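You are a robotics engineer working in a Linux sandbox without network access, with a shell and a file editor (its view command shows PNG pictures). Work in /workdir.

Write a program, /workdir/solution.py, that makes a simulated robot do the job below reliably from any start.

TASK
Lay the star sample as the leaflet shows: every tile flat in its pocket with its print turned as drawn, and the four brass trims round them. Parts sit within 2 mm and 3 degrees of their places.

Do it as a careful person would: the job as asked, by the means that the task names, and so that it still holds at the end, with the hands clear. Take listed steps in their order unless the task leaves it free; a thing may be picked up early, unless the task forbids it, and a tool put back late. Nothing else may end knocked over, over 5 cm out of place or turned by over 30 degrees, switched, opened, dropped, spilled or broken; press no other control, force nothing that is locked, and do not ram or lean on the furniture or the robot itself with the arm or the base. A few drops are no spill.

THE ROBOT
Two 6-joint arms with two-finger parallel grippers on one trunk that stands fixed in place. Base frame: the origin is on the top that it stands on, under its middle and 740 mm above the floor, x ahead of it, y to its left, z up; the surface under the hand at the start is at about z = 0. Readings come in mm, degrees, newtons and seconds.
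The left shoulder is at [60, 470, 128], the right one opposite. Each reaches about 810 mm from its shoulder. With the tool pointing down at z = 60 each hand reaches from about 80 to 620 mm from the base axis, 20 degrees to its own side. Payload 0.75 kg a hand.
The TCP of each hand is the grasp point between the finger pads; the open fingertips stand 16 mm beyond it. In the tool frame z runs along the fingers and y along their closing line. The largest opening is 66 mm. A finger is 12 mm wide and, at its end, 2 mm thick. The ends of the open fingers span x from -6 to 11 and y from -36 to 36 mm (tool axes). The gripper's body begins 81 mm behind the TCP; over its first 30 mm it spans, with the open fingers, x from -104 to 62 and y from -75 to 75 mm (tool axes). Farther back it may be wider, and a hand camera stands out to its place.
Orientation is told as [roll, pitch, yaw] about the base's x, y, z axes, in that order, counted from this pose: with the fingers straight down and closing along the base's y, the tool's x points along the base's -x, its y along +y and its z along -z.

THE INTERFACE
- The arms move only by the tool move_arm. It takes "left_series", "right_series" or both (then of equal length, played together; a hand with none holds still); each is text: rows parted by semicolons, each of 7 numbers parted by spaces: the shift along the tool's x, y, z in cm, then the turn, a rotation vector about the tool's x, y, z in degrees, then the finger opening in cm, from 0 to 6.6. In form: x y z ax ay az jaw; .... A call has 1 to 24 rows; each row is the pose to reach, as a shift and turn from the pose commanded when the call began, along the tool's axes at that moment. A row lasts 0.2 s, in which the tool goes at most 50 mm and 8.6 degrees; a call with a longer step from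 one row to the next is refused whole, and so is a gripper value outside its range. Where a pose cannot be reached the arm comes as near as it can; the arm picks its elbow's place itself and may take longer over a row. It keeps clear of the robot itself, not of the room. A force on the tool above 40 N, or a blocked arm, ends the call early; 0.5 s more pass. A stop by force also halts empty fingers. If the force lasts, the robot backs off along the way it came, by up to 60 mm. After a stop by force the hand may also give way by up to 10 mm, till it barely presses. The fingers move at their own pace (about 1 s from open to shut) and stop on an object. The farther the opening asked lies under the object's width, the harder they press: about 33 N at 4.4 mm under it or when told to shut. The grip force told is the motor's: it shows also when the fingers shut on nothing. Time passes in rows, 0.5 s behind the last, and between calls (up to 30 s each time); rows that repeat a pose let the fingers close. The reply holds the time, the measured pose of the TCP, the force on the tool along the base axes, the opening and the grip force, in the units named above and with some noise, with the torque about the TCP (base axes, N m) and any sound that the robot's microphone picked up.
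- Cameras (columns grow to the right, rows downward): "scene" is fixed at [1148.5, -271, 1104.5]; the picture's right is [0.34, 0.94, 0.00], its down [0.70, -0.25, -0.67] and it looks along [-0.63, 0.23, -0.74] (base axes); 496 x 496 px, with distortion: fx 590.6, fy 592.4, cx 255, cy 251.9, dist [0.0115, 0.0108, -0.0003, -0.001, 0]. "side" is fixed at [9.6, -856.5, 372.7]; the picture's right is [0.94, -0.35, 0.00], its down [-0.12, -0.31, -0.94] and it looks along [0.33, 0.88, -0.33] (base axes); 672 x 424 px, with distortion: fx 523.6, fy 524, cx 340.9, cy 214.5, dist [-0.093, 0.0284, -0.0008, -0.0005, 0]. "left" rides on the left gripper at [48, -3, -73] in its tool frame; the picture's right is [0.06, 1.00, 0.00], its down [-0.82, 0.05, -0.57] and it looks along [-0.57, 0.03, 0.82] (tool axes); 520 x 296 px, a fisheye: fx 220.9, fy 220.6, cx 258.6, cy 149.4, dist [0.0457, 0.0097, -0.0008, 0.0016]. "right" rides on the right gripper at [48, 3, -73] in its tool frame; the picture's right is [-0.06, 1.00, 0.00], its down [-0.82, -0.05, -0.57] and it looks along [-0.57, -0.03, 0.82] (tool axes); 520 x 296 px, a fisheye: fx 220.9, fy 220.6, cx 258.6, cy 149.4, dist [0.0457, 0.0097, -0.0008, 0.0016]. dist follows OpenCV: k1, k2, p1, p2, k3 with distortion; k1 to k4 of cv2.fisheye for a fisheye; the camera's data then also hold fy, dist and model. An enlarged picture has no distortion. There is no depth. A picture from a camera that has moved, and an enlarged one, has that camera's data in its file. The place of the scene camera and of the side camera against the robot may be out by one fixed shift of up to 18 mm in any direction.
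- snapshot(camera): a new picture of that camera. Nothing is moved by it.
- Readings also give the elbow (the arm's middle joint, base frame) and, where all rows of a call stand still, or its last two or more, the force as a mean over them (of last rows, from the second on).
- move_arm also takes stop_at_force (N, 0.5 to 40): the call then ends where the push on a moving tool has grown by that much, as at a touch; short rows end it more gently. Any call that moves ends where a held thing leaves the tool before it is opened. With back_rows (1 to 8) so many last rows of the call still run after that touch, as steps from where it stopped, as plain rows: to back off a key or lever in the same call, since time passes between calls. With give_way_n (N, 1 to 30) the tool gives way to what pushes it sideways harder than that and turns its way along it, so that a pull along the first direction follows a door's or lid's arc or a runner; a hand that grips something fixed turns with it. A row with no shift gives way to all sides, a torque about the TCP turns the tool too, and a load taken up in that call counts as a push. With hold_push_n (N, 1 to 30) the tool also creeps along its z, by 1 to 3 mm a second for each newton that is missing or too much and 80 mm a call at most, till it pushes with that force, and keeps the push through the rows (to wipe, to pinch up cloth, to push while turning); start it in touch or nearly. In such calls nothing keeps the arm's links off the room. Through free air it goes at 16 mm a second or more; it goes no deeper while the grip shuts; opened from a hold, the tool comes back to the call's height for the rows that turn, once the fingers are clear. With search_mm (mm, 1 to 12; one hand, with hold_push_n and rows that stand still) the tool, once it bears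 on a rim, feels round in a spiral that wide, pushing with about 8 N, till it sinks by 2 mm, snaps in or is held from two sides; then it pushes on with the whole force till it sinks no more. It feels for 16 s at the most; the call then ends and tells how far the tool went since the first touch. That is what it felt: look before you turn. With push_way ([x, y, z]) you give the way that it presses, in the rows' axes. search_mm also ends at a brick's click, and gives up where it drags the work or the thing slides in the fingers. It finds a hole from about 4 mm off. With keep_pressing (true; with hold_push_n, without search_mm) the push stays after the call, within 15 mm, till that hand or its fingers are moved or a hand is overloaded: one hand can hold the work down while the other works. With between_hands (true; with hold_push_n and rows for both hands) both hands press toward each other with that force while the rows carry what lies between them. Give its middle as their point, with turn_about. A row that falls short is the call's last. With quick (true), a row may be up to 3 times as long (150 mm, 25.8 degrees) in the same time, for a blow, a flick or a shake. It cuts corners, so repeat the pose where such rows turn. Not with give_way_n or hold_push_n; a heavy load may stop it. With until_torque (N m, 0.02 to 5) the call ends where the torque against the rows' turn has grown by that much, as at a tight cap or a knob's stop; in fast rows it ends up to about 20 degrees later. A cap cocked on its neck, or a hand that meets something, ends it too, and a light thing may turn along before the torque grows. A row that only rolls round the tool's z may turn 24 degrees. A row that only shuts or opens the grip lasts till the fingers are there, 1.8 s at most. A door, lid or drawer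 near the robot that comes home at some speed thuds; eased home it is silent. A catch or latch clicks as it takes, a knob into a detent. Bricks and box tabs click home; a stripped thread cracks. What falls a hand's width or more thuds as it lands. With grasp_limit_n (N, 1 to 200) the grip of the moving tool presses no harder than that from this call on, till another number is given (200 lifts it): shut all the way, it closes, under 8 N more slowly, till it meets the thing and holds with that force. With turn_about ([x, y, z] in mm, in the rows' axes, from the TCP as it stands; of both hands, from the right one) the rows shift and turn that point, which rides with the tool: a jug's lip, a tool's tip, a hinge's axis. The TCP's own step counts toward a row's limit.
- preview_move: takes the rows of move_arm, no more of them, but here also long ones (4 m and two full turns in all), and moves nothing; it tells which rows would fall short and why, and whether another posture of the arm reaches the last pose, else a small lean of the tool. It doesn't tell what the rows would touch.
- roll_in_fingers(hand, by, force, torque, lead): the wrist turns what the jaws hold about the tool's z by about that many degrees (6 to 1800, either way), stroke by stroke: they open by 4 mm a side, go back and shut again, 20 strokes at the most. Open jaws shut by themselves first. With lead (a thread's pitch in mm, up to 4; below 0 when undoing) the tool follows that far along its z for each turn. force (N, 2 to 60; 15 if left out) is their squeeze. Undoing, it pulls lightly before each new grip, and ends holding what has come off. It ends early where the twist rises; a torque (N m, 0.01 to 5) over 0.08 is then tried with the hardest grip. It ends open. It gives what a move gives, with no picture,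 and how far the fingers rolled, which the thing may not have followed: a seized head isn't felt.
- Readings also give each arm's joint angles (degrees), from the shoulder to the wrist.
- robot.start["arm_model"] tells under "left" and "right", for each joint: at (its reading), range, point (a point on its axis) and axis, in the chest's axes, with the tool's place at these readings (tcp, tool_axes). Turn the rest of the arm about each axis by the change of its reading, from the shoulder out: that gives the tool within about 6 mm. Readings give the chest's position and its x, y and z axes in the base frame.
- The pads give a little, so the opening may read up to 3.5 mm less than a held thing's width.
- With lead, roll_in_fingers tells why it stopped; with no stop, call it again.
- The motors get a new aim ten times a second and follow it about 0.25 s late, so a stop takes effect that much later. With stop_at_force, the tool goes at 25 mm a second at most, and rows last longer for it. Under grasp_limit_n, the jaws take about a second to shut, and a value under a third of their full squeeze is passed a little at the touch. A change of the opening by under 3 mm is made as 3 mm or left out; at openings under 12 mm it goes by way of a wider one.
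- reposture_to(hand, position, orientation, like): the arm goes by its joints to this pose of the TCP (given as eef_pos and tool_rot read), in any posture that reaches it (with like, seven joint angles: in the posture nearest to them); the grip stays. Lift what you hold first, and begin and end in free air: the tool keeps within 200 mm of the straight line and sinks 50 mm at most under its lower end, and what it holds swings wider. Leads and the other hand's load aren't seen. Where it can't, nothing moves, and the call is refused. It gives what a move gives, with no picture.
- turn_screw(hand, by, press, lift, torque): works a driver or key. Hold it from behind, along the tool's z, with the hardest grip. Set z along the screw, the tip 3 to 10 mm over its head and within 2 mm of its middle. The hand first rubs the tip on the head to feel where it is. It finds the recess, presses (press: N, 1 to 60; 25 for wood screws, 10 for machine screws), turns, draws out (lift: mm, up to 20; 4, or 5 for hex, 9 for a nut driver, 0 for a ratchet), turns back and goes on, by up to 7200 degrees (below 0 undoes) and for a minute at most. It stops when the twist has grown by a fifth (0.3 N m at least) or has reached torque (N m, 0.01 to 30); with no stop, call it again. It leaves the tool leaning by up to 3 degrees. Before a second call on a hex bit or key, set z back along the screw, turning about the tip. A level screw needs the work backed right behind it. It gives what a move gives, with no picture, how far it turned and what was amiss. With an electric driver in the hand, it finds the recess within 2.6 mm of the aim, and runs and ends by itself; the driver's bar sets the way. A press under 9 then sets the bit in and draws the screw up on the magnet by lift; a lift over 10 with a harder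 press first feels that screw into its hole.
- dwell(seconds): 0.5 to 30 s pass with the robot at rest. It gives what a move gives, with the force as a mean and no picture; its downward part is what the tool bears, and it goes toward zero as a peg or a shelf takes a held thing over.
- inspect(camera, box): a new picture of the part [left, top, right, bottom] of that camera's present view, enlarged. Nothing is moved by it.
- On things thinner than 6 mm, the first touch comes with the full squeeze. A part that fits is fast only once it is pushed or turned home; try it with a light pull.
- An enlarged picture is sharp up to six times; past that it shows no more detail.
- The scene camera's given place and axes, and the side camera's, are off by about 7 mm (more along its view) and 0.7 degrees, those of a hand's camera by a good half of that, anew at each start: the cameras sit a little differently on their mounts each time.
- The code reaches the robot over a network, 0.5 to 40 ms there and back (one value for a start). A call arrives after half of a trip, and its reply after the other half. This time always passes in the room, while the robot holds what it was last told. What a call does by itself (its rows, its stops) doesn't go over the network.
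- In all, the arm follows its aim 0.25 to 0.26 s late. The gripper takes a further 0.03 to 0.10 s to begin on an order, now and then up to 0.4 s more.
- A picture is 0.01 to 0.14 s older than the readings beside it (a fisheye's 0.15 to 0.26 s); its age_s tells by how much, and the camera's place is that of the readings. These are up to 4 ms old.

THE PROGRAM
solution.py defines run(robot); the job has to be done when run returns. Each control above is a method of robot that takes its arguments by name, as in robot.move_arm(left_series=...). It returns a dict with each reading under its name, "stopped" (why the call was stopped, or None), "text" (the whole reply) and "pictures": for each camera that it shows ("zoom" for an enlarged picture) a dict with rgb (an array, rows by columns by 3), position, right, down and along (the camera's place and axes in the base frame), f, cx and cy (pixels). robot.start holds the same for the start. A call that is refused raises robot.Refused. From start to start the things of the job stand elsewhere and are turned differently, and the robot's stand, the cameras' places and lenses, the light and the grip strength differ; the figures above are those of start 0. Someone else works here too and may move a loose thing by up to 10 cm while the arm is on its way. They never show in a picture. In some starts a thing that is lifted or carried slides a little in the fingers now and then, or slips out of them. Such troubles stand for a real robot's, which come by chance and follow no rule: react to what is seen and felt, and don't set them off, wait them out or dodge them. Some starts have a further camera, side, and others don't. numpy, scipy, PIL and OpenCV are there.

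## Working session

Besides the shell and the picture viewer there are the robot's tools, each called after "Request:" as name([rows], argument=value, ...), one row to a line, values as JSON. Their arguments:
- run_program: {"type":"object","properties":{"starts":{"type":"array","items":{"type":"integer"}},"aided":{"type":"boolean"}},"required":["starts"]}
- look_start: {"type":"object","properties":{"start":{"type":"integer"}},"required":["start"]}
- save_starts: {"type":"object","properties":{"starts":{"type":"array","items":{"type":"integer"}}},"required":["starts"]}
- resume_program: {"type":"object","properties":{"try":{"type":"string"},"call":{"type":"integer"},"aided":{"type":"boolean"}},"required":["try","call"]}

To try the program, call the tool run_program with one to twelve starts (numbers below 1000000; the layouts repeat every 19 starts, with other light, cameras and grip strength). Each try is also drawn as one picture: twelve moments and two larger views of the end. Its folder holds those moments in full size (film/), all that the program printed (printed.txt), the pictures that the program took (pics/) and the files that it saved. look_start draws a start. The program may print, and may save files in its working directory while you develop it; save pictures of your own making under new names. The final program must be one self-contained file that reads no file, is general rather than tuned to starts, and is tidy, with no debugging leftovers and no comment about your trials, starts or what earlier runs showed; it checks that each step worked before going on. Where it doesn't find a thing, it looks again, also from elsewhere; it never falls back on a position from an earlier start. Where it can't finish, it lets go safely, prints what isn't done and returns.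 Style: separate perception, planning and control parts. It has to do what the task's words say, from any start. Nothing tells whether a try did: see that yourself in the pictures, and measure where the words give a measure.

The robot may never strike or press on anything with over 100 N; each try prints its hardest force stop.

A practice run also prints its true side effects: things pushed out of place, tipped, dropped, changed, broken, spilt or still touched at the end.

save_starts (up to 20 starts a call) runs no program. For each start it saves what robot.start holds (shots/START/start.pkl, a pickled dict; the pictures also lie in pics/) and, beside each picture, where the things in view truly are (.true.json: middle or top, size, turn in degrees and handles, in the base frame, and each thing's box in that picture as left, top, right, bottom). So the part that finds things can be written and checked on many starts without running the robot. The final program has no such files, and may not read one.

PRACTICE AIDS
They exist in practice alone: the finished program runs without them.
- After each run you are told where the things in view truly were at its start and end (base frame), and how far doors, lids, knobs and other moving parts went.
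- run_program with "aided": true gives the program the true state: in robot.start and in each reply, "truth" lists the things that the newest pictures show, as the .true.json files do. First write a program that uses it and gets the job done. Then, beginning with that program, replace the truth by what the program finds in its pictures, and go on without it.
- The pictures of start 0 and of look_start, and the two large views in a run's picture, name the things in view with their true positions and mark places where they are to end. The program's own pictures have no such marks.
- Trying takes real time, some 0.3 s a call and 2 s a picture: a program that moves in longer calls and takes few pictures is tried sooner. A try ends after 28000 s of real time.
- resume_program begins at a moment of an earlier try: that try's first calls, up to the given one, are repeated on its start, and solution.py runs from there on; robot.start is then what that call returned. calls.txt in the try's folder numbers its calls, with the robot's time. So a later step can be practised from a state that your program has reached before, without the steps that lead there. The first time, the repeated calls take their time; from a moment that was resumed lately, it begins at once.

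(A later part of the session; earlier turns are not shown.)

```bash
cd /workdir; cat src/i_hands.py src/j_job.py; cat dev/wrap.py
```

```text
# ======================================================================================================
# Control: taking parts and laying them
# ======================================================================================================

class Hands:
    """What the hands do with one part, steered by their cameras."""

    def __init__(self, bench):
        self.bench = bench

    def servo(self, arm, sight, aim, tolerance, hover=0.0, capture=np.inf, tries=14):
        """Look and nudge in turn till the fingertips are at aim(); the tolerance widens as the tries go by.

        The hand stays hover mm above that while it is farther off to the side, or turned more, than capture.
        """
        tolerance, hovers, held_up = np.array(tolerance, float), True, 0
        for count in range(tries):
            self.note = ''
            sight()
            miss = arm.miss(aim())
            dbg('      miss', miss, self.note)
            if (np.abs(miss) <= tolerance * (1 + count / tries)).all():
                return
            held_up = held_up + 1 if miss[2] < -3 and not hovers else 0
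            if held_up == 2:
                raise Mishap("the hand has come down on something")
            hovers = (np.abs(miss[[0, 1, 5]]) >= capture).any()
            arm.nudge(aim(), tolerance, hover * hovers)
        raise Mishap("the hand does not settle")

    def sight_part(self, arm, part, box, reach):
        """Correct a loose part's pose from a new picture; reach is how many mm it may be off."""
        bench, view, seen, before = self.bench, arm.look(box), copy.copy(part), part.pose
        if bench.on_grid(part):
            bench.sight_grid(arm, view, others=[part])
        others = [thing for thing in bench.loose + bench.laid if thing is not part]
        scale = pixels_per_mm(view, carry(view.tool, FINGERTIP) * (1, 1, 0) + UP * part.top)
        edges = refine_loose(view, seen, others, narrowing(reach * scale), reach, 4.0)
        moved = np.linalg.norm(seen.position - part.position)
        if edges.share(1.8) < 0.55 or moved > 2.5 * reach or not shows_print(view, seen):
            dbg('lost part %.2f' % edges.share(1.8), twist_between(before, seen.pose))
            raise Mishap(f"a {part.kind} part is not where it was")
        part.spread = part.spread + spread_of(reach / 9, reach / 30)
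        part.learn(seen.pose, edges.spread)
        if part.kind != "trim" and tilt_of(part.pose) < 4:
            part.learn(aligned(part.pose, UP), spread_of(100.0, (0.4, 0.4, 100.0)))
        self.note = 'part %.2f seen %s -> %s z %.1f tilt %.1f' % (edges.share(1.8), twist_between(before, seen.pose), twist_between(before, part.pose)[[0, 1, 2]], part.bottom, tilt_of(part.pose))

    def sight_load(self, arm):
        """Measure how the part sits in the fingers; returns the view, in which the part hides what is behind it."""
        if not arm.holds:
            raise Mishap("the part is not in the fingers")
        load = arm.load
        view = arm.look(WIDE if load.part.kind == "trim" else CLOSE)
        for reach, give in ((8, 2.0), (30, 6.0)):
            seen = Thing(load.part.kind, view.tool @ load.pose)
            spread = spread_of((2 * give, 1.0, 2 * give), (0.5, give, 1.0), view.tool[:3, :3])
            edges = fit(view, [seen], narrowing(reach), free={seen: spread})[seen]
            if edges.share(1.8) > 0.55:
                break
        else:
            dbg('held', edges.share(1.8))
            raise Mishap("the part cannot be made out in the fingers")
        part = load.known.carried(view.tool)
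        if not part.learn(seen.pose, edges.spread):
            dbg('SLID', twist_between(load.known.pose, inverse(view.tool) @ part.pose))
            load.known = part.carried(inverse(view.tool))
        load.pose = inverse(view.tool) @ part.pose
        self.note = 'held %.2f seen %s -> %s' % (edges.share(1.8), twist_between(load.known.pose, inverse(view.tool) @ seen.pose), twist_between(load.known.pose, load.pose)[[0, 1, 2, 4]])
        view.riders.append(carry(load.pose, part.shape.corners))
        return view

    def sight_both(self, arm, loose):
        view = self.sight_load(arm)
        self.bench.sight_grid(arm, view, loose)
        self.note += ' ' + view.note

    def take(self, arm, grasp):
        """Pick up a loose part; a trim's end is looked at first, to tell where its middle is."""
        bench, part = self.bench, grasp.part
        is_trim, height = part.kind == "trim", max(TRAVEL_HEIGHT, part.top + 30)
        if is_trim:
            bench.travel(arm, at_least(grasp.end_view, height), FULL_OPENING)
            self.sight_part(arm, part, CLOSE, 10.0)
            dbg('   end', self.note)
        bench.travel(arm, at_height(grasp.tool, height + 5), FULL_OPENING)
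        self.sight_part(arm, part, WIDE, 4.0 if is_trim else 7.0)
        dbg('   above', self.note)
        if grasp.make_room(bench.obstacles) == np.inf:
            raise Mishap("there is no room for the fingers")
        arm.opening = grasp.opening
        arm.move(backed(grasp.tool, grasp.depth + 7), pace=15)
        self.servo(arm, lambda: self.sight_part(arm, part, WIDE if is_trim else CLOSE, 3.0), lambda: grasp.tool,
                   (1.5, min(1.5, grasp.gap / 2.5), 1.1, 1.6, 1.6, 0.8 if is_trim else 1.5),
                   hover=grasp.depth + 5, capture=(4, max(grasp.gap - 3, 1.0), 3))
        self.close_on(arm, grasp)
        bench.loose.remove(part)
        arm.move(raised(arm.tool, 4), at_height(arm.tool, height), pace=12)
        self.sight_load(arm)
        dbg('   lifted', self.note)

    def close_on(self, arm, grasp):
        arm.grip(max(grasp.breadth - 10, 0))
        arm.load = Load(grasp, arm.tool)
        dbg('   gripped', arm.width, arm.load.pose[:3, 3], np.sqrt(np.diag(arm.load.known.spread)), arm.force)
        if not arm.holds:
            self.let_go(arm, grasp.opening)
            raise Mishap("the fingers did not close on the part as they should")

    def let_go(self, arm, opening):
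        arm.load.part.pose, arm.load = arm.tool @ arm.load.pose, None
        arm.grip(opening)

    def put(self, arm, place):
        """Let the held part go just over a place in the grid, with the fingertips clear of the laid tiles.

        A trim comes down outside its place, where the mitres of its neighbours leave it more room. It is
        lowered into its channel and eased against the rim, as it would stay leaning on the rib's sloping side.
        """
        bench, part = self.bench, arm.load.part

        def aim(outward=0.0, bottom=RIM_TOP + 1):
            tool = bench.grid.pose @ place @ pose((0, outward, bottom - FLOOR)) @ inverse(arm.load.pose)
            return at_least(tool, TILE_TOP + 2.2)

        def sight():
            self.sight_both(arm, 0.6)
        bench.travel(arm, at_least(aim(), TRAVEL_HEIGHT))
        self.sight_both(arm, 1.5)
        dbg('   over', self.note)
        if part.kind == "trim":
            arm.move(raised(aim(4.0), 17), pace=12)
            self.servo(arm, sight, lambda: aim(4.0, RIM_TOP + 3.5), (1.2, 1.2, 1.5, 1.5, 0.6, 0.4), 14.0, (2.2, 2.2, 0.8))
            self.servo(arm, sight, lambda: aim(0.6), (0.7, 0.7, 1.5, 1.5, 0.6, 0.3))
            self.servo(arm, sight, lambda: aim(0.5, FLOOR), (1.0, 0.9, 1.0, 1.8, 0.6, 0.35))
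            arm.nudge(aim(2.2, FLOOR), np.array([1.0, 0.9, 1.0, 1.8, 0.6, 0.35]))
            sight(); dbg('      pushed', arm.miss(aim(0.0, FLOOR)), self.note, 'bottom %.1f' % (arm.tool @ arm.load.pose)[2, 3], arm.force)
        else:
            arm.move(raised(aim(), 10), pace=12)
            self.servo(arm, sight, aim, (0.55, 0.55, 1.3, 1.5, 1.5, 0.6), 9.0, (2.2, 2.2, 1.5))
        self.let_go(arm, arm.load.breadth + 10)
        part.pose = bench.grid.pose @ place
        bench.rise(arm, TRAVEL_HEIGHT)

    def set_down(self, arm):
        """Let the held part go just over its refuge; it is a loose part again."""
        load, part = arm.load, arm.load.part
        tool = raised(load.refuge, load.floor + 2.5 - carry(load.refuge @ load.pose, part.shape.corners)[:, 2].min())
        self.bench.travel(arm, at_least(tool, TRAVEL_HEIGHT))
        arm.move(raised(tool, 7), pace=12)
        self.servo(arm, lambda: None, lambda: tool, (2.5, 2.5, 1.3, 2.0, 1.5, 2.0))
        self.let_go(arm, load.opening)
        part.pose, part.spread, part.rough = raised(part.pose, -2.5), spread_of(6.0, 6.0), part.kind == "trim"
        self.bench.loose.append(part)
        self.bench.rise(arm, TRAVEL_HEIGHT)

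    def move_aside(self, arm, grasp, spot):
        self.take(arm, grasp)
        arm.load.refuge, arm.load.floor = grasp.tool_over(spot), spot[2, 3]
        self.set_down(arm)

    def stand_up(self, giver, first, meeting, taker, second, spot):
        """Roll a lying trim upright by passing it from hand to hand over the grid, by which both hands steer."""
        bench, trim = self.bench, first.part
        self.take(giver, first)
        bench.travel(giver, meeting @ inverse(giver.load.pose))
        self.sight_both(giver, 2.0)
        dbg('   meeting', self.note)
        trim.pose, trim.spread, second.part = giver.tool @ giver.load.pose, spread_of(1.5, 1.0), trim

        def sight(loose=0.8):
            view = taker.look()
            bench.sight_grid(taker, view, loose, others=[trim, hand_of(giver)])
            self.note = view.note
        try:
            taker.drift, taker.opening = np.zeros(6), second.opening
            taker.move(backed(second.tool, 90), backed(second.tool, 35))
            sight(2.0)
            dbg('   taker', self.note)
            taker.move(backed(second.tool, second.depth + 7), pace=12)
            self.servo(taker, sight, lambda: second.tool, (2.5, 1.2, 1.3, 1.6, 1.2, 1.0), second.depth + 5, (5, 3.5, 3))
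            self.close_on(taker, second)
            taker.load.refuge, taker.load.floor, bench.busy = second.tool_over(spot), spot[2, 3], taker
            self.let_go(giver, first.opening)
        finally:
            free = giver if taker.load else taker
            free.move(backed(free.tool, 60), pace=15)
            bench.park(free)
        self.sight_load(taker)
        dbg('   passed', self.note)
        self.set_down(taker)

    def lies_right(self, part, place, view):
        self.bench.sight_grid(self.bench.busy, view, others=[part])
        off = misfit(view, part, place, self.bench.laid)
        dbg('   misfit', off, twist_between(np.eye(4), inverse(place) @ part.pose), view.note)
        return (off < ((3.2, 1.6) if part.kind == "trim" else 1.35)).all()

    def settle(self, part, place, glance):
        """Whether a part lies flat in a place; a tile that rests on a rib there is drawn off it.

        With glance, a tile is first looked at from where the busy hand is.
        """
        bench = self.bench
        if part.kind == "trim":
            return self.lies_right(part, place, bench.view_down(place, towards=bench.grid.position))
        if glance and self.lies_right(part, place, bench.busy.look(CLOSE)):
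            return True
        for tries_left in (3, 2, 1, 0):
            if self.lies_right(part, place, bench.view_down(place, CLOSE, height=170.0, yaws=(0, 90, 180, 270))):
                return True
            if not tries_left or not is_near(part.pose, place):
                return False
            self.coax(part, place)

    def coax(self, tile, place):
        """Press lightly on a tile and draw it toward its pocket, on past it by what the arm gives."""
        dbg('COAX')
        bench, way = self.bench, twist_between(tile.pose, place) * (1, 1, 0, 0, 0, 1)
        choice = best_press(bench.busy_first, tile.pose)
        if choice is None:
            raise Mishap("a tile on a rib is out of reach")
        arm, tool = choice
        bench.travel(arm, at_height(tool, TRAVEL_HEIGHT), 24.0)
        bench.sight_grid(arm, arm.look(), others=[tile])
        pressing = at_height(tool, TILE_TOP - 1.5)
        arm.move(raised(pressing, 12), pace=12)
        arm.move(pressing, pace=3)
        dbg('   pressed', arm.miss(pressing), arm.force)
        arm.move(twisted(pressing, 1.2 * way + np.r_[3 * unit(way[:3]), 0, 0, 0]), pace=1.5)
        dbg('   drawn', arm.miss(pressing), arm.force)
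        bench.rise(arm, TRAVEL_HEIGHT)
        tile.pose = twisted(tile.pose, twist_between(tile.pose, place) / 2)


# ======================================================================================================
# The job: the leaflet's steps in their order, and what to do after a mishap
# ======================================================================================================

class Job:
    """Fills the slots step by step. After a mishap it looks where the part in hand has got to and takes that first."""

    ROUNDS = 20

    def __init__(self, robot):
        self.bench = Bench(robot)
        self.hands = Hands(self.bench)
        self.part = self.first = self.trouble = None

    def open_slots(self):
        return [slot for slot in self.bench.slots if not slot.part]

    def places(self, slot):
        return [self.bench.grid.pose @ place for place in slot.places()]

    def lay_sample(self):
        self.bench.calibrate()
        self.bench.survey()
        for _ in range(3):
            while self.open_slots():
                step = self.open_slots()[0].step
                self.persist(self.advance, lambda: all(slot.step != step for slot in self.open_slots()))
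            self.persist(self.inspect_sample)
            if not self.open_slots():
                return

    def persist(self, action, done=None):
        """Repeat an action till done() holds, or else till it has once gone through; recover after each mishap."""
        for _ in range(self.ROUNDS):
            try:
                if self.trouble:
                    self.recover()
                if not (done and done()):
                    checkpoint(self.bench)
                    action()
                if not done or done():
                    return
            except Mishap as mishap:
                dbg('MISHAP', mishap)
                print(f"Mishap: {mishap}")
                self.trouble, arm = mishap, self.bench.busy
                arm.troubles.append(arm.tool)
                if arm.load:
                    arm.load.part.pose = arm.tool @ arm.load.pose
        raise Mishap("too many tries have failed")

    def advance(self):
        """Lay one part of the step that is due, or else get one ready for that."""
        bench, kind = self.bench, self.open_slots()[0].kind
        stray = [part for part in bench.loose if bench.on_grid(part) and not part.rough]
        self.first = self.first if self.first in bench.loose else next(iter(stray), None)
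        if self.first and self.first.kind != kind:
            parts, tried = [], self.move_aside(self.first)
        else:
            parts, slots = bench.gather(kind), [slot for slot in self.open_slots() if slot.kind == kind]
            lying, upright = ([part for part in parts if on_its_side(part) == side] for side in (True, False))
            pairs = pairings(bench.busy_first, upright, slots, bench.grid.pose, self.first)
            pairs = [(part, slot) for part, slot in pairs if bench.is_clear(part, self.places(slot)[0], 1.0)]
            tried = self.stand_up(lying) or any(step(*pair) for step in (self.lay, self.move_aside) for pair in pairs)
        if not tried:
            self.part = self.first or next(iter(parts), None)
            raise Mishap(f"no {kind} part can be taken")

    def lay(self, part, slot):
        """Bring a part to its slot; returns whether there was a way to try that."""
        bench, places = self.bench, self.places(slot)
        choice = best_grasp(bench.arms, part, places, bench.obstacles)
        if not choice:
            return False
        (arm, grasp, k), self.part = choice, part
        dbg(arm.side, slot, 'from', part.position, 'yaw', grasp.yaw, 'lean', grasp.lean, 'gap', grasp.gap, 'shift', grasp.shift, 'slot yaw %.0f' % wrapped(yaw_of(places[k]) + grasp.yaw))
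        self.hands.take(arm, grasp)
        self.hands.put(arm, slot.places()[k])
        self.accept(part, slot, places[k], glance=True)
        return True

    def accept(self, part, slot, place, glance=False):
        """Count a part as laid if it lies right in its slot; else it is a loose part, and the first to be taken."""
        bench = self.bench
        bench.loose, slot.part = [each for each in bench.loose if each is not part], None
        if self.hands.settle(part, place, glance):
            slot.part, part.pose, part.rough, self.first = part, place, False, None
        else:
            dbg('NOT SEATED')
            self.first = bench.look_for(part)
        self.part = None

    def move_aside(self, part, slot=None):
        """Put a part on a free spot, one from which its slot can be reached; returns whether there was a way."""
        bench = self.bench
        spots = [spot for spot in bench.spots(part) if not slot or leads_on(bench.arms, part.kind, spot, self.places(slot))]
        choice = best_grasp(bench.arms, part, spots, bench.obstacles)
        if not choice:
            return False
        (arm, grasp, k), self.part = choice, part
        dbg('ASIDE', arm.side, part.kind, part.position, 'to', spots[k][:3, 3])
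        self.hands.move_aside(arm, grasp, spots[k])
        self.first = bench.look_for(part)
        return True

    def stand_up(self, trims):
        """Stand up one of these lying trims; returns whether there was a way to try that."""
        bench = self.bench
        places = [place for slot in self.open_slots() for place in self.places(slot)]
        middle = np.clip(bench.grid.position, (250, -40, 0), (330, 40, 0))
        for trim in trims:
            spots = [spot for spot in bench.spots(trim) if leads_on(bench.arms, "trim", spot, places)]
            choice = best_handover(bench.arms, trim, middle, spots, bench.obstacles)
            if choice:
                dbg('STAND UP', choice[0].side, trim.position, choice[1].yaw, choice[1].lean, choice[1].gap, 'to', choice[5][:3, 3])
                self.part = trim
                self.hands.stand_up(*choice)
                self.first = bench.look_for(trim)
                return True
        return False

    def inspect_sample(self):
        """Look over the finished sample, and closely at whatever does not plainly lie right."""
        for slot in self.bench.doubtful():
            dbg('DOUBT', slot)
            self.part = slot.part
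            self.accept(slot.part, slot, slot.part.pose)

    def recover(self):
        """Put back what is still held, find the grid again if need be, and see where the part in hand is now."""
        bench = self.bench
        bench.free_hands()
        if bench.busy.load:
            self.hands.set_down(bench.busy)
        if isinstance(self.trouble, GridLost):
            bench.find_grid(bench.busy)
        if self.part:
            self.part = self.first = bench.look_for(self.part)
            dbg('FOUND', self.part and (self.part.kind, self.part.middle, round(yaw_of(self.part.pose)), round(tilt_of(self.part.pose))))
        slots = self.open_slots()
        for slot in (slot for slot in slots if slot.step == slots[0].step):
            for place in self.places(slot):
                if self.part and self.part.kind == slot.kind and is_near(self.part.pose, place):
                    self.accept(self.part, slot, place)
        self.part = self.trouble = None

    def finish(self):
        """Leave the hands empty and clear, and tell what is not done."""
        bench = self.bench
        for _ in range(3):
            try:
                if self.trouble:
                    bench.free_hands()
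                if bench.busy and bench.busy.load:
                    self.hands.set_down(bench.busy)
                bench.use(None)
                break
            except Mishap as mishap:
                print(f"The hands are not clear yet: {mishap}")
                self.trouble = mishap
        for slot in self.open_slots():
            print(f"Not done: {slot}")
        if not self.open_slots():
            print("The sample is laid.")


def run(robot):
    job = Job(robot)
    try:
        job.lay_sample()
    except Mishap as mishap:
        print(f"Giving up: {mishap}")
        job.trouble = mishap
    job.finish()

# ---------------- development wrapper ----------------
import pickle, time, traceback
np.set_printoptions(precision=2, suppress=True, linewidth=200)
class Rec:
    def __init__(s, robot):
        s.robot = robot; s.log = [('start', {}, s.strip(robot.start), None)]; s.start = robot.start; s.Refused = robot.Refused; s.tag = None; s.npic = 0; s.fits = []; s.t = 0
    def strip(s, r):
        d = dict(r); d['pictures'] = {c: {k: v for k, v in p.items() if k != 'rgb'} for c, p in r.get('pictures', {}).items()}
        d.pop('text', None)
        return d
    def __getattr__(s, name):
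        def f(**kw):
            r = getattr(s.robot, name)(**kw)
            if name == 'inspect': s.npic += 1
            s.t = r.get('t', s.t)
            s.log.append((name, kw, s.strip(r), s.tag)); return r
        return f
    def save(s): pickle.dump(s.log, open('log.pkl', 'wb')); pickle.dump(s.fits, open('fits.pkl', 'wb'))
REC = None
def dbg(*a):
    with open('dbg.txt', 'a') as f: print('[%d p%d t%.0f]' % (len(REC.log) - 1, REC.npic - 1, REC.t), *a, file=f)
    if str(a[0])[:3].isupper(): print('[%d]' % (len(REC.log) - 1), *[str(x)[:90] for x in a])
STATES = {}
def checkpoint(bench):
    robots = [a.robot for a in bench.arms]
    def plain(x):
        if isinstance(x, Thing): return (x.kind, x.pose, x.spread, x.rough)
    STATES[len(REC.log) - 1] = pickle.dumps(dict(arms=[{k: v for k, v in vars(a).items() if k in ('offsets', 'drift', 'sag', 'slack', 'mounts', 'mount_error', 'white', 'opening', 'command')} for a in bench.arms],
        grid=bench.grid.pose, loose=[plain(p) for p in bench.loose], laid=[plain(s.part) for s in bench.slots], busy=bench.arms.index(bench.busy) if bench.busy else None, start={k: REC.start[k] for k in ('arm_model', 'chest position')}, boards=bench.boards))
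    pickle.dump(STATES, open('states.pkl', 'wb'))
def restore(robot, text):
    import base64
    d = pickle.loads(base64.b64decode(text)); robot.start = {**d['start'], **robot.start}; robot.log[0][2].update(d['start']); job = Job(robot); bench = job.bench
    def thing(x):
        if x: t = Thing(x[0], x[1]); t.spread = x[2]; t.rough = len(x) > 3 and x[3]; return t
    for a, v in zip(bench.arms, d['arms']): vars(a).update(v)
    bench.grid.pose, bench.loose, bench.busy = d['grid'], [thing(x) for x in d['loose']], None if d['busy'] is None else bench.arms[d['busy']]
    bench.boards = d['boards']
    for s, x in zip(bench.slots, d['laid']): s.part = thing(x)
    return job
_look = Arm.look
def look(self, *a, **k):
    v = _look(self, *a, **k); v.number = REC.npic - 1; v.side = self.side; v.white = self.white; return v
Arm.look = look
_fit = fit
def fit(view, things, *a, **k):
    before = view.tool.copy(); f = _fit(view, things, *a, **k)
    REC.fits.append(dict(n=getattr(view, 'number', -1), side=getattr(view, 'side', None), white=getattr(view, 'white', None), before=before, tool=view.tool.copy(), mount=view.mount, opening=view.opening, things=[(t.kind, t.pose.copy(), f[t].count(), f[t].expected) for t in things]))
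    return f
_run = globals().get('experiment') or run
def run(robot):
    global REC
    REC = Rec(robot); t0 = time.process_time()
    try: _run(REC)
    except Exception: print(traceback.format_exc())
    finally: print('cpu %.0f s, sim %.0f s, calls %d, pictures %d' % (time.process_time() - t0, REC.t, len(REC.log), REC.npic)); REC.save()
_look2 = Arm.look
def look2(self, *a, **k):
    v = _look2(self, *a, **k); REC.fits.append(dict(n=v.number, side=v.side, white=v.white, before=v.tool, tool=v.tool, mount=v.mount, opening=v.opening, things=[], hold=self.load.pose if self.load else None)); return v
Arm.look = look2
```

```bash
cd /workdir/dev; for s in 19 23 27 33 34 35; do echo == $s; grep -E "pushed|misfit.*|NOT SEATED|MISHAP|audit|the trim of" ../runs/027_start$s/dbg.txt | awk '/the trim of/{on=1} on' | sed 's/  */ /g; s/\[ /[/g; s/ \]/]/g' | cut -c1-230; done; cat multi.py crop.py
```

```text
== 19
[411 p170 t592] left the trim of step 6 at (0, 114) mm from the grid's middle from [345.31 364.38 10.76] yaw 0 lean 0 gap 7.0 shift 0 slot yaw 1
[438 p184 t620] MISHAP the hand has come down on something
[450 p186 t642] left the trim of step 6 at (0, 114) mm from the grid's middle from [346.28 365.46 10.6] yaw 0 lean 10 gap 7.0 shift 0 slot yaw 1
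[479 p201 t670] pushed [0.12 -0.88 0.44 0.5 0.05 0.05] held 0.99 seen [-0.26 0.34 0.39 0.04 -0.24 0.38] -> [-0.04 0.29 0.04 -0.07] grid 0.76 [-0.02 -0.04 -0.12 -0.01] bottom 15.0 [0.8 -1.6 -1.1]
[483 p202 t678] misfit [1.2 0.82] [-0.31 0.78 0.84 -0. 0.46 0.01] grid 0.98 [0.03 0.01 0.03 -0.]
[483 p202 t678] left the trim of step 6 at (114, -0) mm from the grid's middle from [400.02 419.4 9.9] yaw 180 lean 10 gap 7.0 shift 0 slot yaw 91
[521 p221 t721] pushed [-0.35 0.46 1.14 0.81 0.23 0.02] held 0.98 seen [0.16 0.27 -0.87 0.04 -0.47 0.17] -> [-0.05 0.27 -0.36 -0.39] grid 0.72 [-0.08 0.19 0.17 -0.01] bottom 14.2 [2.7 -3.6 -0.2]
[527 p222 t737] misfit [0.12 0.58] [0.01 0.43 0.15 -0. 0.06 -0.06] grid 0.94 [0.11 -0.06 0.23 -0.02]
[527 p222 t737] right the trim of step 6 at (-0, -114) mm from the grid's middle from [345.19 -328.55 10.82] yaw 180 lean 0 gap 7.0 shift 0 slot yaw 1
[558 p237 t772] pushed [0.42 1.01 -1.45 0.21 -0.06 -0.17] held 0.98 seen [-0.32 0.19 -0.58 0.03 -0.57 -0.33] -> [-0.24 0.17 -0.48 -0.47] grid 0.86 [0.33 0.16 -0.2 -0.01] bottom 18.2 [-1.8 -2.2 -1.]
[562 p238 t779] misfit [0.48 1.] [0.32 -0.83 0.05 0. -0.16 -0.08] grid 0.93 [-0.05 -0.03 0.01 -0.02]
[562 p238 t779] right the trim of step 6 at (-114, 0) mm from the grid's middle from [321.03 -381.86 11.07] yaw 0 lean 0 gap 7.0 shift 0 slot yaw 91
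[597 p255 t818] pushed [0.24 -0.89 -0.91 0.73 0.14 0.] held 0.94 seen [-0.29 0.32 -1.06 0.05 -0.46 -0.13] -> [-0.05 0.14 -0.2 -0.24] grid 0.61 [-0.07 0.11 0.32 -0.04] bottom 15.9 [0.5 0.7 -0.5]
[603 p256 t832] misfit [0.14 0.63] [0. 0.47 0.09 -0. 0.1 -0.07] grid 0.97 [-0.04 -0.18 0.3 0.02]
[621 p261 t878] audit 0 260 261
[626 p263 t888] audit 1 262 263
[634 p265 t905] audit 2 264 265
[641 p267 t918] audit 3 266 267
== 23
[447 p187 t620] left the trim of step 6 at (-114, 0) mm from the grid's middle from [340.03 349.36 11.77] yaw 0 lean 10 gap 7.0 shift 0 slot yaw 90
[481 p204 t656] pushed [-0.74 -0.76 -0.1 -0.04 0.12 -0.17] held 0.99 seen [-0.01 0.42 0.46 0.08 0.05 -0.07] -> [0.04 0.36 0.11 0.14] grid 0.84 [-0.19 0.56 -0.08 -0.01] bottom 14.8 [1.9 -3.8 -0.4]
[488 p205 t673] misfit [0.68 0.71] [0.25 0.66 0.38 -0. -0.26 0.] grid 0.97 [0.02 0.02 0.04 -0.]
[488 p205 t673] right the trim of step 6 at (-0, -114) mm from the grid's middle from [338.8 -382.19 9.62] yaw 180 lean 0 gap 7.0 shift 0 slot yaw -0
[517 p220 t701] pushed [-0.14 0.25 -0.65 -0.24 -0.19 0.04] held 0.99 seen [0.13 0.22 -0.22 0.04 0.01 0.2] -> [-0.03 0.17 -0.01 -0.05] grid 0.90 [-0.25 -0.36 -0.1 -0.01] bottom 16.3 [-0.3 0.5 -1.9]
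[521 p221 t709] misfit [1.94 0.64] [0.71 -0.27 -0.5 0. -0.93 -0.18] grid 0.96 [0.11 -0.08 0.02 0.02]
[521 p221 t709] right the trim of step 6 at (114, -0) mm from the grid's middle from [452.96 -446.26 9.64] yaw 0 lean 10 gap 7.0 shift -25 slot yaw -90
[573 p247 t759] pushed [-0.78 0.07 -0.7 0.6 0.51 -0.34] held 0.86 seen [0.06 -0.08 -0.24 -0.01 0.03 -0.05] -> [0.02 -0.08 -0.05 0.03] grid 0.79 [-0.62 -0.96 -0.26 0.05] bottom 16.3 [0.9 2.8 -0.6]
[579 p248 t775] misfit [0.58 0.67] [-0.13 0.05 0.21 0. 0.36 -0.28] grid 0.96 [0.07 0.14 0.24 0.02]
[579 p248 t775] left the trim of step 6 at (0, 114) mm from the grid's middle from [339.88 303.94 11.6] yaw 0 lean 0 gap 7.0 shift 0 slot yaw -0
[622 p269 t817] pushed [0.79 -0.73 0.21 0.4 -0.08 0.33] held 0.97 seen [-0.3 0.28 -0.53 0.04 -0.66 0.59] -> [-0.1 0.16 -0.36 -0.39] grid 0.74 [0.26 0.05 -0.06 -0.02] bottom 15.2 [-1.7 0.1 -1.6]
[626 p270 t825] misfit [0.05 1.65] [0. 1.37 0.05 -0. 0.02 -0.13] grid 0.88 [-0.22 -0.08 -0.01 -0.01]
[626 p270 t825] NOT SEATED
[630 p272 t829] left the trim of step 6 at (0, 114) mm from the grid's middle from [331.22 70.91 15.29] yaw 0 lean 0 gap 7.0 shift 0 slot yaw -0
[665 p290 t864] pushed [1.06 -0.41 -0.52 -0.22 0.36 0.41] held 0.98 seen [0.01 0.33 -0.29 0.07 -0.01 0.84] -> [-0.03 0.27 -0.14 -0.04] grid 0.76 [-0.02 0. 0.03 -0.02] bottom 15.1 [2.5 -4.6 3.4]
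[669 p291 t872] misfit [0.05 1.66] [0. 1.38 0.07 -0. 0. -0.13] grid 0.90 [-0.17 0. -0.03 0.]
[669 p291 t872] NOT SEATED
[673 p293 t876] left the trim of step 6 at (0, 114) mm from the grid's middle from [331.64 70.95 15.29] yaw 0 lean 0 gap 7.0 shift 0 slot yaw -0
[714 p314 t913] pushed [0.38 -0.29 0.44 -0.31 0.39 0.28] held 0.97 seen [0.07 0.26 0.38 0.05 -0.12 0.86] -> [-0.01 0.17 0.03 0.01] grid 0.75 [0.18 0. 0.15 0.05] bottom 14.8 [3.2 -4.1 2.9]
[718 p315 t922] misfit [0.05 1.71] [0. 1.42 0.07 -0. 0.01 -0.14] grid 0.90 [-0.17 -0.01 -0.04 0.]
[718 p315 t922] NOT SEATED
[722 p317 t926] left the trim of step 6 at (0, 114) mm from the grid's middle from [331.92 70.95 15.29] yaw 0 lean 0 gap 7.0 shift 0 slot yaw -0
[753 p333 t956] pushed [0.74 -0.01 -0.94 0.68 0.02 0.29] held 0.98 seen [0.43 0.38 0.45 0.06 0.52 0.68] -> [0.16 0.36 0.27 0.36] grid 0.77 [-0.04 -0.13 -0.03 0.06] bottom 16.0 [0.4 -1.6 -2.5]
[757 p334 t964] misfit [0.05 1.74] [0. 1.41 0.05 -0. 0.02 -0.15] grid 0.90 [-0.24 -0.11 -0.03 -0.]
[757 p334 t964] NOT SEATED
[761 p336 t968] left the trim of step 6 at (0, 114) mm from the grid's middle from [331.52 70.88 15.29] yaw 0 lean 0 gap 7.0 shift 0 slot yaw -0
[792 p352 t998] pushed [0.96 -0.37 -0.58 0.48 0.03 0.17] held 0.62 seen [-0.06 -0.02 -0.7 -0. -0.32 0.19] -> [-0.04 0. -0.17 -0.15] grid 0.70 [-0.1 -0.22 -0.13 0.] bottom 16.1 [-1.6 1.7 -2.4]
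[796 p353 t1006] misfit [0.07 1.44] [0. 1.22 0.08 -0. -0.01 -0.11] grid 0.89 [-0.25 -0.12 0. -0.]
[810 p357 t1038] audit 0 356 357
[818 p359 t1055] audit 1 358 359
[823 p361 t1065] audit 2 360 361
[827 p363 t1070] audit 3 362 363
== 27
[415 p175 t570] left the trim of step 6 at (0, 114) mm from the grid's middle from [342.72 397.5 10.57] yaw 0 lean 0 gap 7.0 shift 0 slot yaw 1
[440 p188 t597] pushed [0.42 -1.1 -0.24 0.65 -0.38 -0.08] held 0.99 seen [-0.03 0.4 -0.05 0.07 -0.12 0.13] -> [-0.02 0.33 -0.02 -0.07] grid 0.68 [-0.03 0.05 -0.13 0.] bottom 14.8 [-1. -0.4 -0.9]
[444 p189 t605] misfit [0.82 0.99] [-0.28 0.35 0.23 -0. 0.44 0.31] grid 1.00 [-0.07 -0.04 -0.03 0.01]
[444 p189 t605] left the trim of step 6 at (114, -0) mm from the grid's middle from [342.81 351.64 11.14] yaw 180 lean 18 gap 7.0 shift 0 slot yaw 91
[484 p208 t652] pushed [-0.03 0.26 -0.55 0.27 0.2 -0.] held 0.98 seen [-0.07 -0.07 -0.73 -0.01 -0.31 -0.01] -> [-0.05 0. -0.24 -0.28] grid 0.67 [0.02 0.11 -0.23 -0.04] bottom 15.2 [1.1 -1.3 0.3]
[490 p209 t668] misfit [0.17 0.65] [0.08 0.55 0.17 -0. 0.01 0.03] grid 0.97 [0.03 -0. 0. -0.]
[490 p209 t668] right the trim of step 6 at (-0, -114) mm from the grid's middle from [337.1 -332.49 11.46] yaw 180 lean 0 gap 7.0 shift 0 slot yaw 1
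[523 p225 t704] pushed [0.58 0.17 -0.63 0.11 -0.31 0.08] held 0.94 seen [-0.62 0.2 -1.44 0.04 -1.16 0.5] -> [-0.26 0.17 -0.65 -0.62] grid 0.65 [0.1 0.06 0.03 0.1] bottom 15.5 [-0.9 -0.6 -1.3]
[527 p226 t711] misfit [0.54 0.35] [-0.19 0.28 0.04 -0. 0.35 -0.01] grid 0.98 [-0.04 -0.01 0.02 -0.]
[527 p226 t711] right the trim of step 6 at (-114, 0) mm from the grid's middle from [446.9 -383.61 12.47] yaw 0 lean 0 gap 7.0 shift 0 slot yaw 91
[555 p240 t742] pushed [0.42 -0.96 -1.15 0.67 -0.08 -0.11] held 0.96 seen [-0.21 0.21 -0.51 0.04 -0.39 0.05] -> [-0.16 0.16 -0.29 -0.29] grid 0.71 [0.28 0.04 0.03 0.02] bottom 16.8 [-0.1 -0.2 -0.7]
[559 p241 t750] misfit [0.14 0.52] [-0. 0.35 0.18 -0. 0.03 0.08] grid 0.99 [-0.08 0.03 -0.02 -0.01]
[579 p246 t803] audit 0 245 246
[584 p248 t813] audit 1 247 248
[592 p250 t830] audit 2 249 250
[599 p252 t844] audit 3 251 252
== 33
[434 p181 t619] left the trim of step 6 at (-114, 0) mm from the grid's middle from [339.77 396.5 10.79] yaw 0 lean 0 gap 7.0 shift 0 slot yaw 88
[464 p196 t653] pushed [-1.58 -1.05 -0.9 1.21 -0.06 0.11] held 0.97 seen [0.33 0.28 -0.16 0.05 0.57 0.32] -> [0.09 0.25 0.02 0.21] grid 0.83 [-0.32 0.33 -0.25 0.02] bottom 16.0 [1.1 -1.6 -1.2]
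[468 p197 t661] misfit [0.63 0.48] [0.24 0.25 0.07 -0. -0.41 0.1] grid 0.98 [0.03 0. 0.03 -0.]
[468 p197 t661] left the trim of step 6 at (0, 114) mm from the grid's middle from [339.09 350.74 10.87] yaw 0 lean 0 gap 7.0 shift 0 slot yaw -2
[499 p213 t690] pushed [0.83 -0.5 -0.69 0.48 -0.03 0.24] held 0.99 seen [0.05 0.28 -0.01 0.05 -0.03 0.37] -> [0. 0.24 -0.04 -0.] grid 0.63 [0.2 0.04 -0.06 -0.01] bottom 15.5 [-1. 0.8 -3.2]
[503 p214 t698] misfit [0.57 0.81] [-0.27 0.59 0.03 -0. 0.34 -0.09] grid 0.99 [-0. -0.06 0. 0.01]
[503 p214 t698] right the trim of step 6 at (-0, -114) mm from the grid's middle from [337.83 -333.66 10.4] yaw 180 lean 0 gap 7.0 shift 0 slot yaw -2
[535 p230 t733] pushed [0.12 0.57 0.45 -0.5 -0.19 0.12] held 0.99 seen [0.14 0.22 -0.36 0.04 -0.15 0.08] -> [-0.05 0.2 -0.18 -0.14] grid 0.89 [-0.06 0.1 -0.15 -0.07] bottom 15.7 [0.6 1.7 -2.]
[539 p231 t740] misfit [1.32 0.58] [0.57 0.13 -0.25 -0. -0.64 -0.22] grid 0.96 [0.05 -0.1 0.01 0.]
[539 p231 t740] right the trim of step 6 at (114, -0) mm from the grid's middle from [281.59 -404.27 9.89] yaw 0 lean 18 gap 7.0 shift 0 slot yaw -92
[573 p247 t783] pushed [0.29 -0.57 -0.09 1.16 0.03 -0.09] held 0.96 seen [0.16 -0.21 -0.48 -0.05 -0.06 0.01] -> [0.03 -0.19 -0.07 0.03] grid 0.77 [-0.08 -0.1 0.19 -0.01] bottom 14.9 [2.2 1.8 1.5]
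[579 p248 t800] misfit [0.18 0.93] [0. 0.46 0.17 -0. 0.09 -0.17] grid 0.98 [0.04 -0.02 0.03 0.]
[600 p253 t857] audit 0 252 253
[605 p255 t868] audit 1 254 255
[613 p257 t885] audit 2 256 257
[617 p259 t890] audit 3 258 259
== 34
[421 p175 t612] left the trim of step 6 at (114, -0) mm from the grid's middle from [348.63 452.79 12.09] yaw 0 lean 0 gap 7.0 shift -25 slot yaw -93
[458 p194 t649] pushed [0.1 -0.86 -0.75 0.82 -0.03 -0.08] held 0.91 seen [-0.01 0.02 0.06 0. -0.12 -0.12] -> [-0. 0. 0.02 -0.01] grid 0.93 [0.11 0.69 0.14 0.03] bottom 16.1 [2. -3.9 0.4]
[463 p195 t659] misfit [0.74 0.09] [0.35 -0.05 -0.07 0. -0.44 0.01] grid 0.97 [-0. 0.12 0. 0.03]
[463 p195 t659] left the trim of step 6 at (0, 114) mm from the grid's middle from [349.41 406.59 11.98] yaw 0 lean 0 gap 7.0 shift 0 slot yaw -3
[497 p212 t694] pushed [-0.31 -0.72 -0.63 -0.93 0.25 -0.09] held 0.94 seen [0.06 0.37 -0.32 0.07 -0.03 0.16] -> [0.01 0.31 -0.1 -0.03] grid 0.70 [0.36 -0.28 0.18 -0.03] bottom 15.8 [0. -0.4 -0.9]
[501 p213 t702] misfit [0.32 1.06] [0.2 0.55 0.02 -0. -0.12 0.24] grid 1.00 [-0.1 -0.07 -0.05 0.01]
[501 p213 t702] right the trim of step 6 at (-0, -114) mm from the grid's middle from [353.04 -278.89 10.64] yaw 180 lean 0 gap 7.0 shift 0 slot yaw -3
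[531 p228 t735] pushed [-0.27 0.52 -0.54 -0.9 0.24 0.01] held 0.96 seen [-0.23 0.27 -0.82 0.05 -0.46 0.28] -> [-0.11 0.24 -0.34 -0.3] grid 0.82 [0.05 0.01 -0.05 -0.04] bottom 15.4 [0.2 0.3 -1.9]
[535 p229 t742] misfit [0.11 0.82] [-0.01 -0.13 0.06 0. -0.08 0.33] grid 0.91 [-0.08 -0.06 -0.02 -0.01]
[535 p229 t742] right the trim of step 6 at (-114, 0) mm from the grid's middle from [352.05 -324.83 10.58] yaw 180 lean 10 gap 7.0 shift 0 slot yaw -93
[572 p247 t782] pushed [-0.55 1.09 0.07 -0.26 -0.2 0.16] held 0.88 seen [0.08 -0.27 -0.35 -0.06 -0.11 0.2] -> [0.03 -0.22 -0.08 0.] grid 0.78 [0.13 0.12 -0.01 -0.02] bottom 14.3 [0. -0.5 -1.4]
[579 p248 t799] misfit [0.1 0.7] [-0. 0.44 0.14 -0. -0.03 0.13] grid 0.98 [-0.13 -0.02 0.02 -0.02]
[591 p252 t827] audit 0 251 252
[596 p254 t837] audit 1 253 254
[600 p256 t842] audit 2 255 256
[604 p258 t847] audit 3 257 258
== 35
[407 p166 t606] left the trim of step 6 at (-114, 0) mm from the grid's middle from [340.55 347.73 12.93] yaw 0 lean 0 gap 7.0 shift 0 slot yaw 89
[443 p184 t644] pushed [-0.57 -0.97 0.18 -0.16 0.35 -0.12] held 0.99 seen [-0.05 0.38 -0.51 0.06 -0.45 0.14] -> [-0.06 0.25 -0.28 -0.26] grid 0.86 [0.03 -0. 0.05 0.] bottom 15.0 [-0.1 0.4 -1.5]
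[450 p185 t661] misfit [1.31 0.66] [0.59 0.57 0.28 -0. -0.69 -0.03] grid 0.97 [-0.09 0.02 0.08 0.01]
[450 p185 t661] right the trim of step 6 at (114, -0) mm from the grid's middle from [294.78 -468.82 0.73] yaw 0 lean 18 gap 7.0 shift 0 slot yaw -91
[484 p202 t699] pushed [0.29 -0.56 -0.54 0.12 -0.2 -0.02] held 0.99 seen [0.38 -0.06 -1.13 0. 0.07 -0.11] -> [0.05 -0.08 -0.15 0.06] grid 0.85 [0.01 0.01 0.02 0.06] bottom 16.1 [-2.6 -2. -0.8]
[490 p203 t715] misfit [1.06 0.55] [0.51 0.29 0.25 -0. -0.54 0.11] grid 0.96 [0.04 0.09 0.13 0.01]
[490 p203 t715] right the trim of step 6 at (-0, -114) mm from the grid's middle from [338.98 -381.75 10.36] yaw 180 lean 0 gap 7.0 shift 0 slot yaw -1
[522 p219 t750] pushed [0.85 0.18 -0.68 -0.06 0.25 0.01] held 0.96 seen [-0.25 0.25 -0.48 0.04 -0.31 0.] -> [-0.1 0.22 -0.22 -0.2] grid 0.73 [0.07 -0.06 0.04 -0.03] bottom 16.0 [0.5 0.7 -1.7]
[526 p220 t758] misfit [0.11 0.52] [0. 0.5 0.19 -0. -0.01 -0.01] grid 0.97 [-0.08 0.03 0.03 -0.01]
[526 p220 t758] left the trim of step 6 at (0, 114) mm from the grid's middle from [373.31 295.78 10.74] yaw 180 lean 0 gap 7.0 shift 0 slot yaw 179
[563 p238 t799] pushed [-2.01 0.34 -0.56 0.84 0.24 -0.16] held 0.95 seen [-0.6 -0.14 -1.66 -0.02 -0.91 -0.66] -> [-0.09 -0.04 -0.27 -0.34] grid 0.72 [-0.26 0.06 0.02 -0.02] bottom 15.2 [0.5 -1.8 -1.]
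[568 p239 t813] misfit [0.1 0.76] [0. 0.38 0.15 -0. 0.01 -0.18] grid 0.90 [0.09 0.32 -0.16 -0.01]
[584 p243 t858] misfit [0.93 0.45] [-0.84 -0.37 0.31 -0.04 0.02 0.05] grid 0.84 [-0.02 -0.05 0. -0.01]
[592 p245 t876] audit 0 244 245
[600 p247 t892] audit 1 246 247
[605 p249 t903] audit 2 248 249
[609 p251 t908] audit 3 250 251
from show import *
ims=[]
for a in sys.argv[1:]:
    run,ns=a.split(':'); get,N=views(run)
    ims+=[picture(get,int(n.strip('r')),raw='r' in n) for n in ns.split(',')]
mont(ims,min(len(ims),3 if len(ims)!=4 else 2),'a')
from show import *
# crop.py RUN:n,n x0 y0 x1 y1 scale cols
a=sys.argv[1:]; specs=[x for x in a if ':' in x]; x0,y0,x1,y1,s,cols=[float(x) for x in a if ':' not in x]; ims=[]
for sp in specs:
    run,ns=sp.split(':'); get,N=views(run)
    for n in ns.split(','):
        im=picture(get,int(n.strip('r')),s,raw='r' in n)[int(y0*s):int(y1*s),int(x0*s):int(x1*s)].copy(); cv2.putText(im,run[4:]+' '+n,(5,20),0,0.6,(0,0,255),2); ims.append(im)
mont(ims,int(cols),'a')
```

```bash
cd /workdir/dev; python3 multi.py 027_start23:270,r270,353,r356,r357,r359; cat show.py
```

```text
from lib import *
def views(run):
    run=run if os.path.isdir(run) else glob.glob('/workdir/runs/'+run)[0]
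    log=pickle.load(open(run+'/log.pkl','rb')); fs=sorted(glob.glob(run+'/pics/*_zoom.png'),key=lambda f:int(os.path.basename(f).split('_')[0])); F=pickle.load(open(run+'/fits.pkl','rb'))
    ps=[r['pictures']['zoom'] for n,k,r,t in log if n=='inspect']
    def get(n,which=-1,before=False):
        p=dict(ps[n]); p['rgb']=cv2.imread(fs[n])[:,:,::-1]; f=[x for x in F if x['n']==n and not(x['things'] and x['things'][0][0]=='fingers')]
        if not f: return View(p,np.eye(4),np.eye(4),66),[]
        return View(p,f[which]['mount'],f[which]['before' if before else 'tool'],f[which]['opening'],f[which]['white']),[x for x in f if x['things']]
    return get,len(ps)
def picture(get,n,s=1.0,raw=False):
    v,f=get(n); im=draw(v,{},s)
    for x in ([] if raw else f[-2:] if len(f)<6 else f):
        v.tool=x['tool']
        for kind,P,c,e in x['things']:
            t=Thing(kind,P); sh=t.shape; Q=carry(P,sh.point); sight=unit(v.camera[:3,3]-Q)@P[:3,:3]; use=((sh.first*sight).sum(1)>sh.grazing)!=((sh.second*sight).sum(1)>sh.grazing); use&=v.in_camera(Q)[:,2]>10
            col=dict(centre=(0,0,255),point=(0,255,0),corner=(255,0,255),trim=(255,255,0),grid=(0,255,255)).get(kind)
            for a in v.project(Q[use]):
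                if np.abs(a).max()<2000: cv2.circle(im,tuple((((a+.5)*s-.5)*16).astype(int)),10,col,-1,cv2.LINE_AA,4)
    cv2.putText(im,str(n),(5,20),0,0.7,(0,0,255),2); return im
if __name__=='__main__':
    get,N=views(sys.argv[1]); ns=sys.argv[2:]
    mont([picture(get,int(n.strip('r')),raw='r' in n) for n in ns],min(len(ns),3 if len(ns)!=4 else 2),'a')
```

View /workdir/view/a.png

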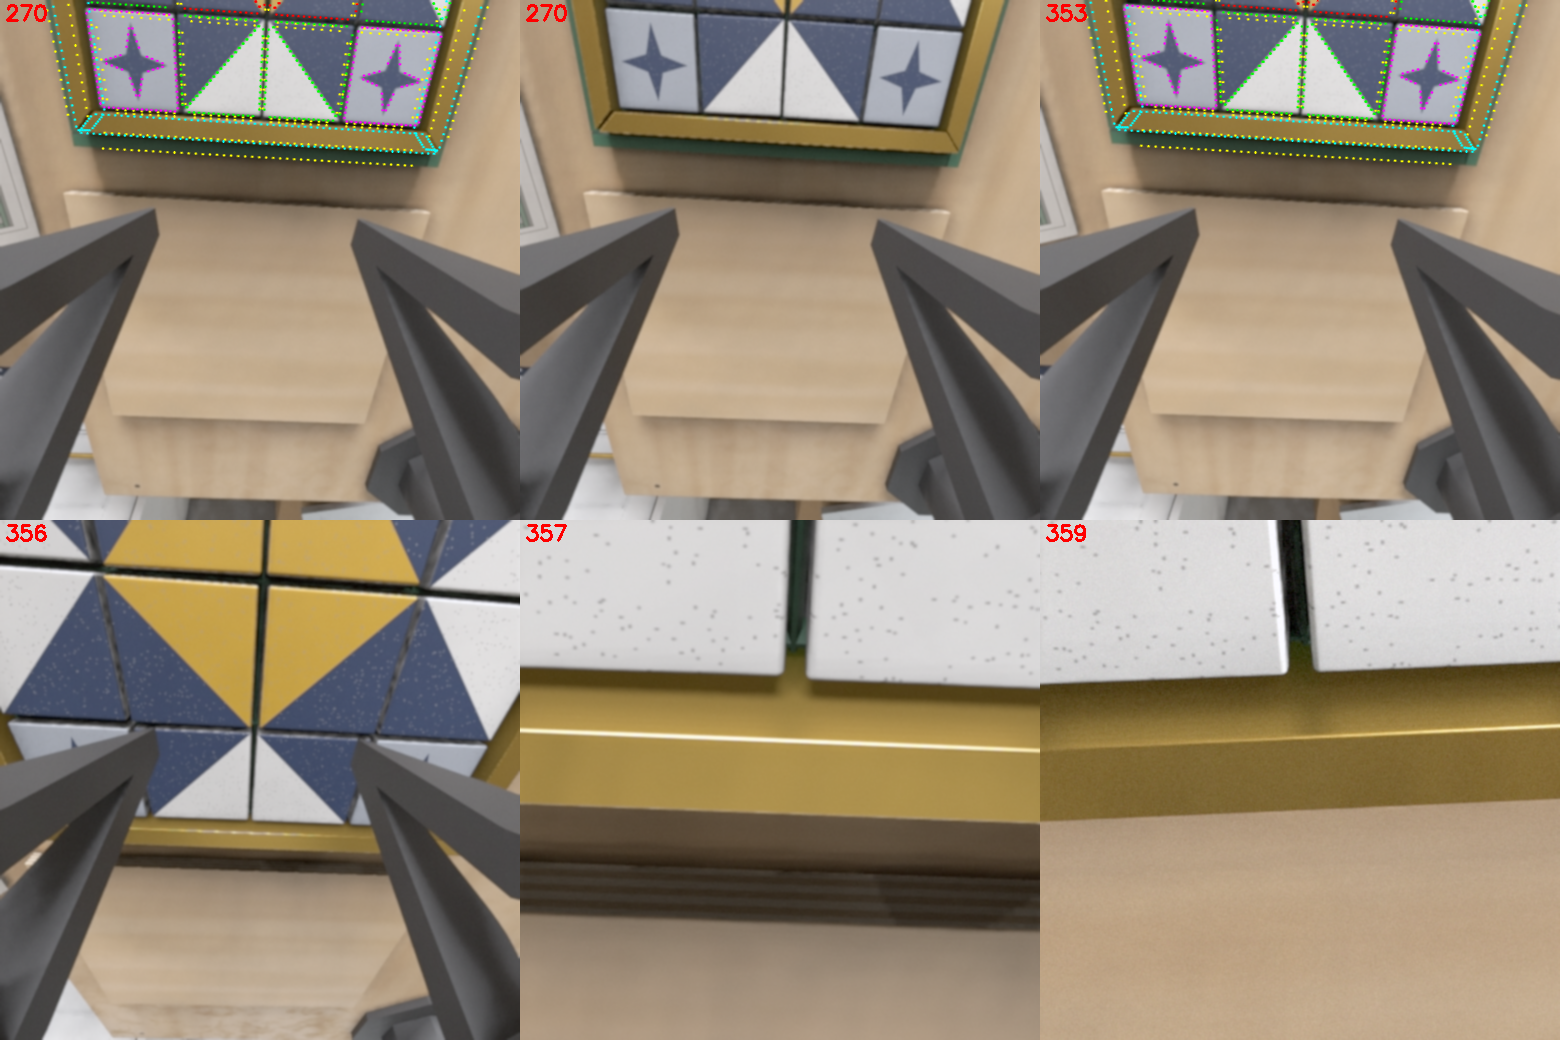

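```bash
cd /workdir/dev; python3 crop.py 027_start23:270,r270,353,r353 60 90 260 170 4.5 2
```

```text
(no output)
```

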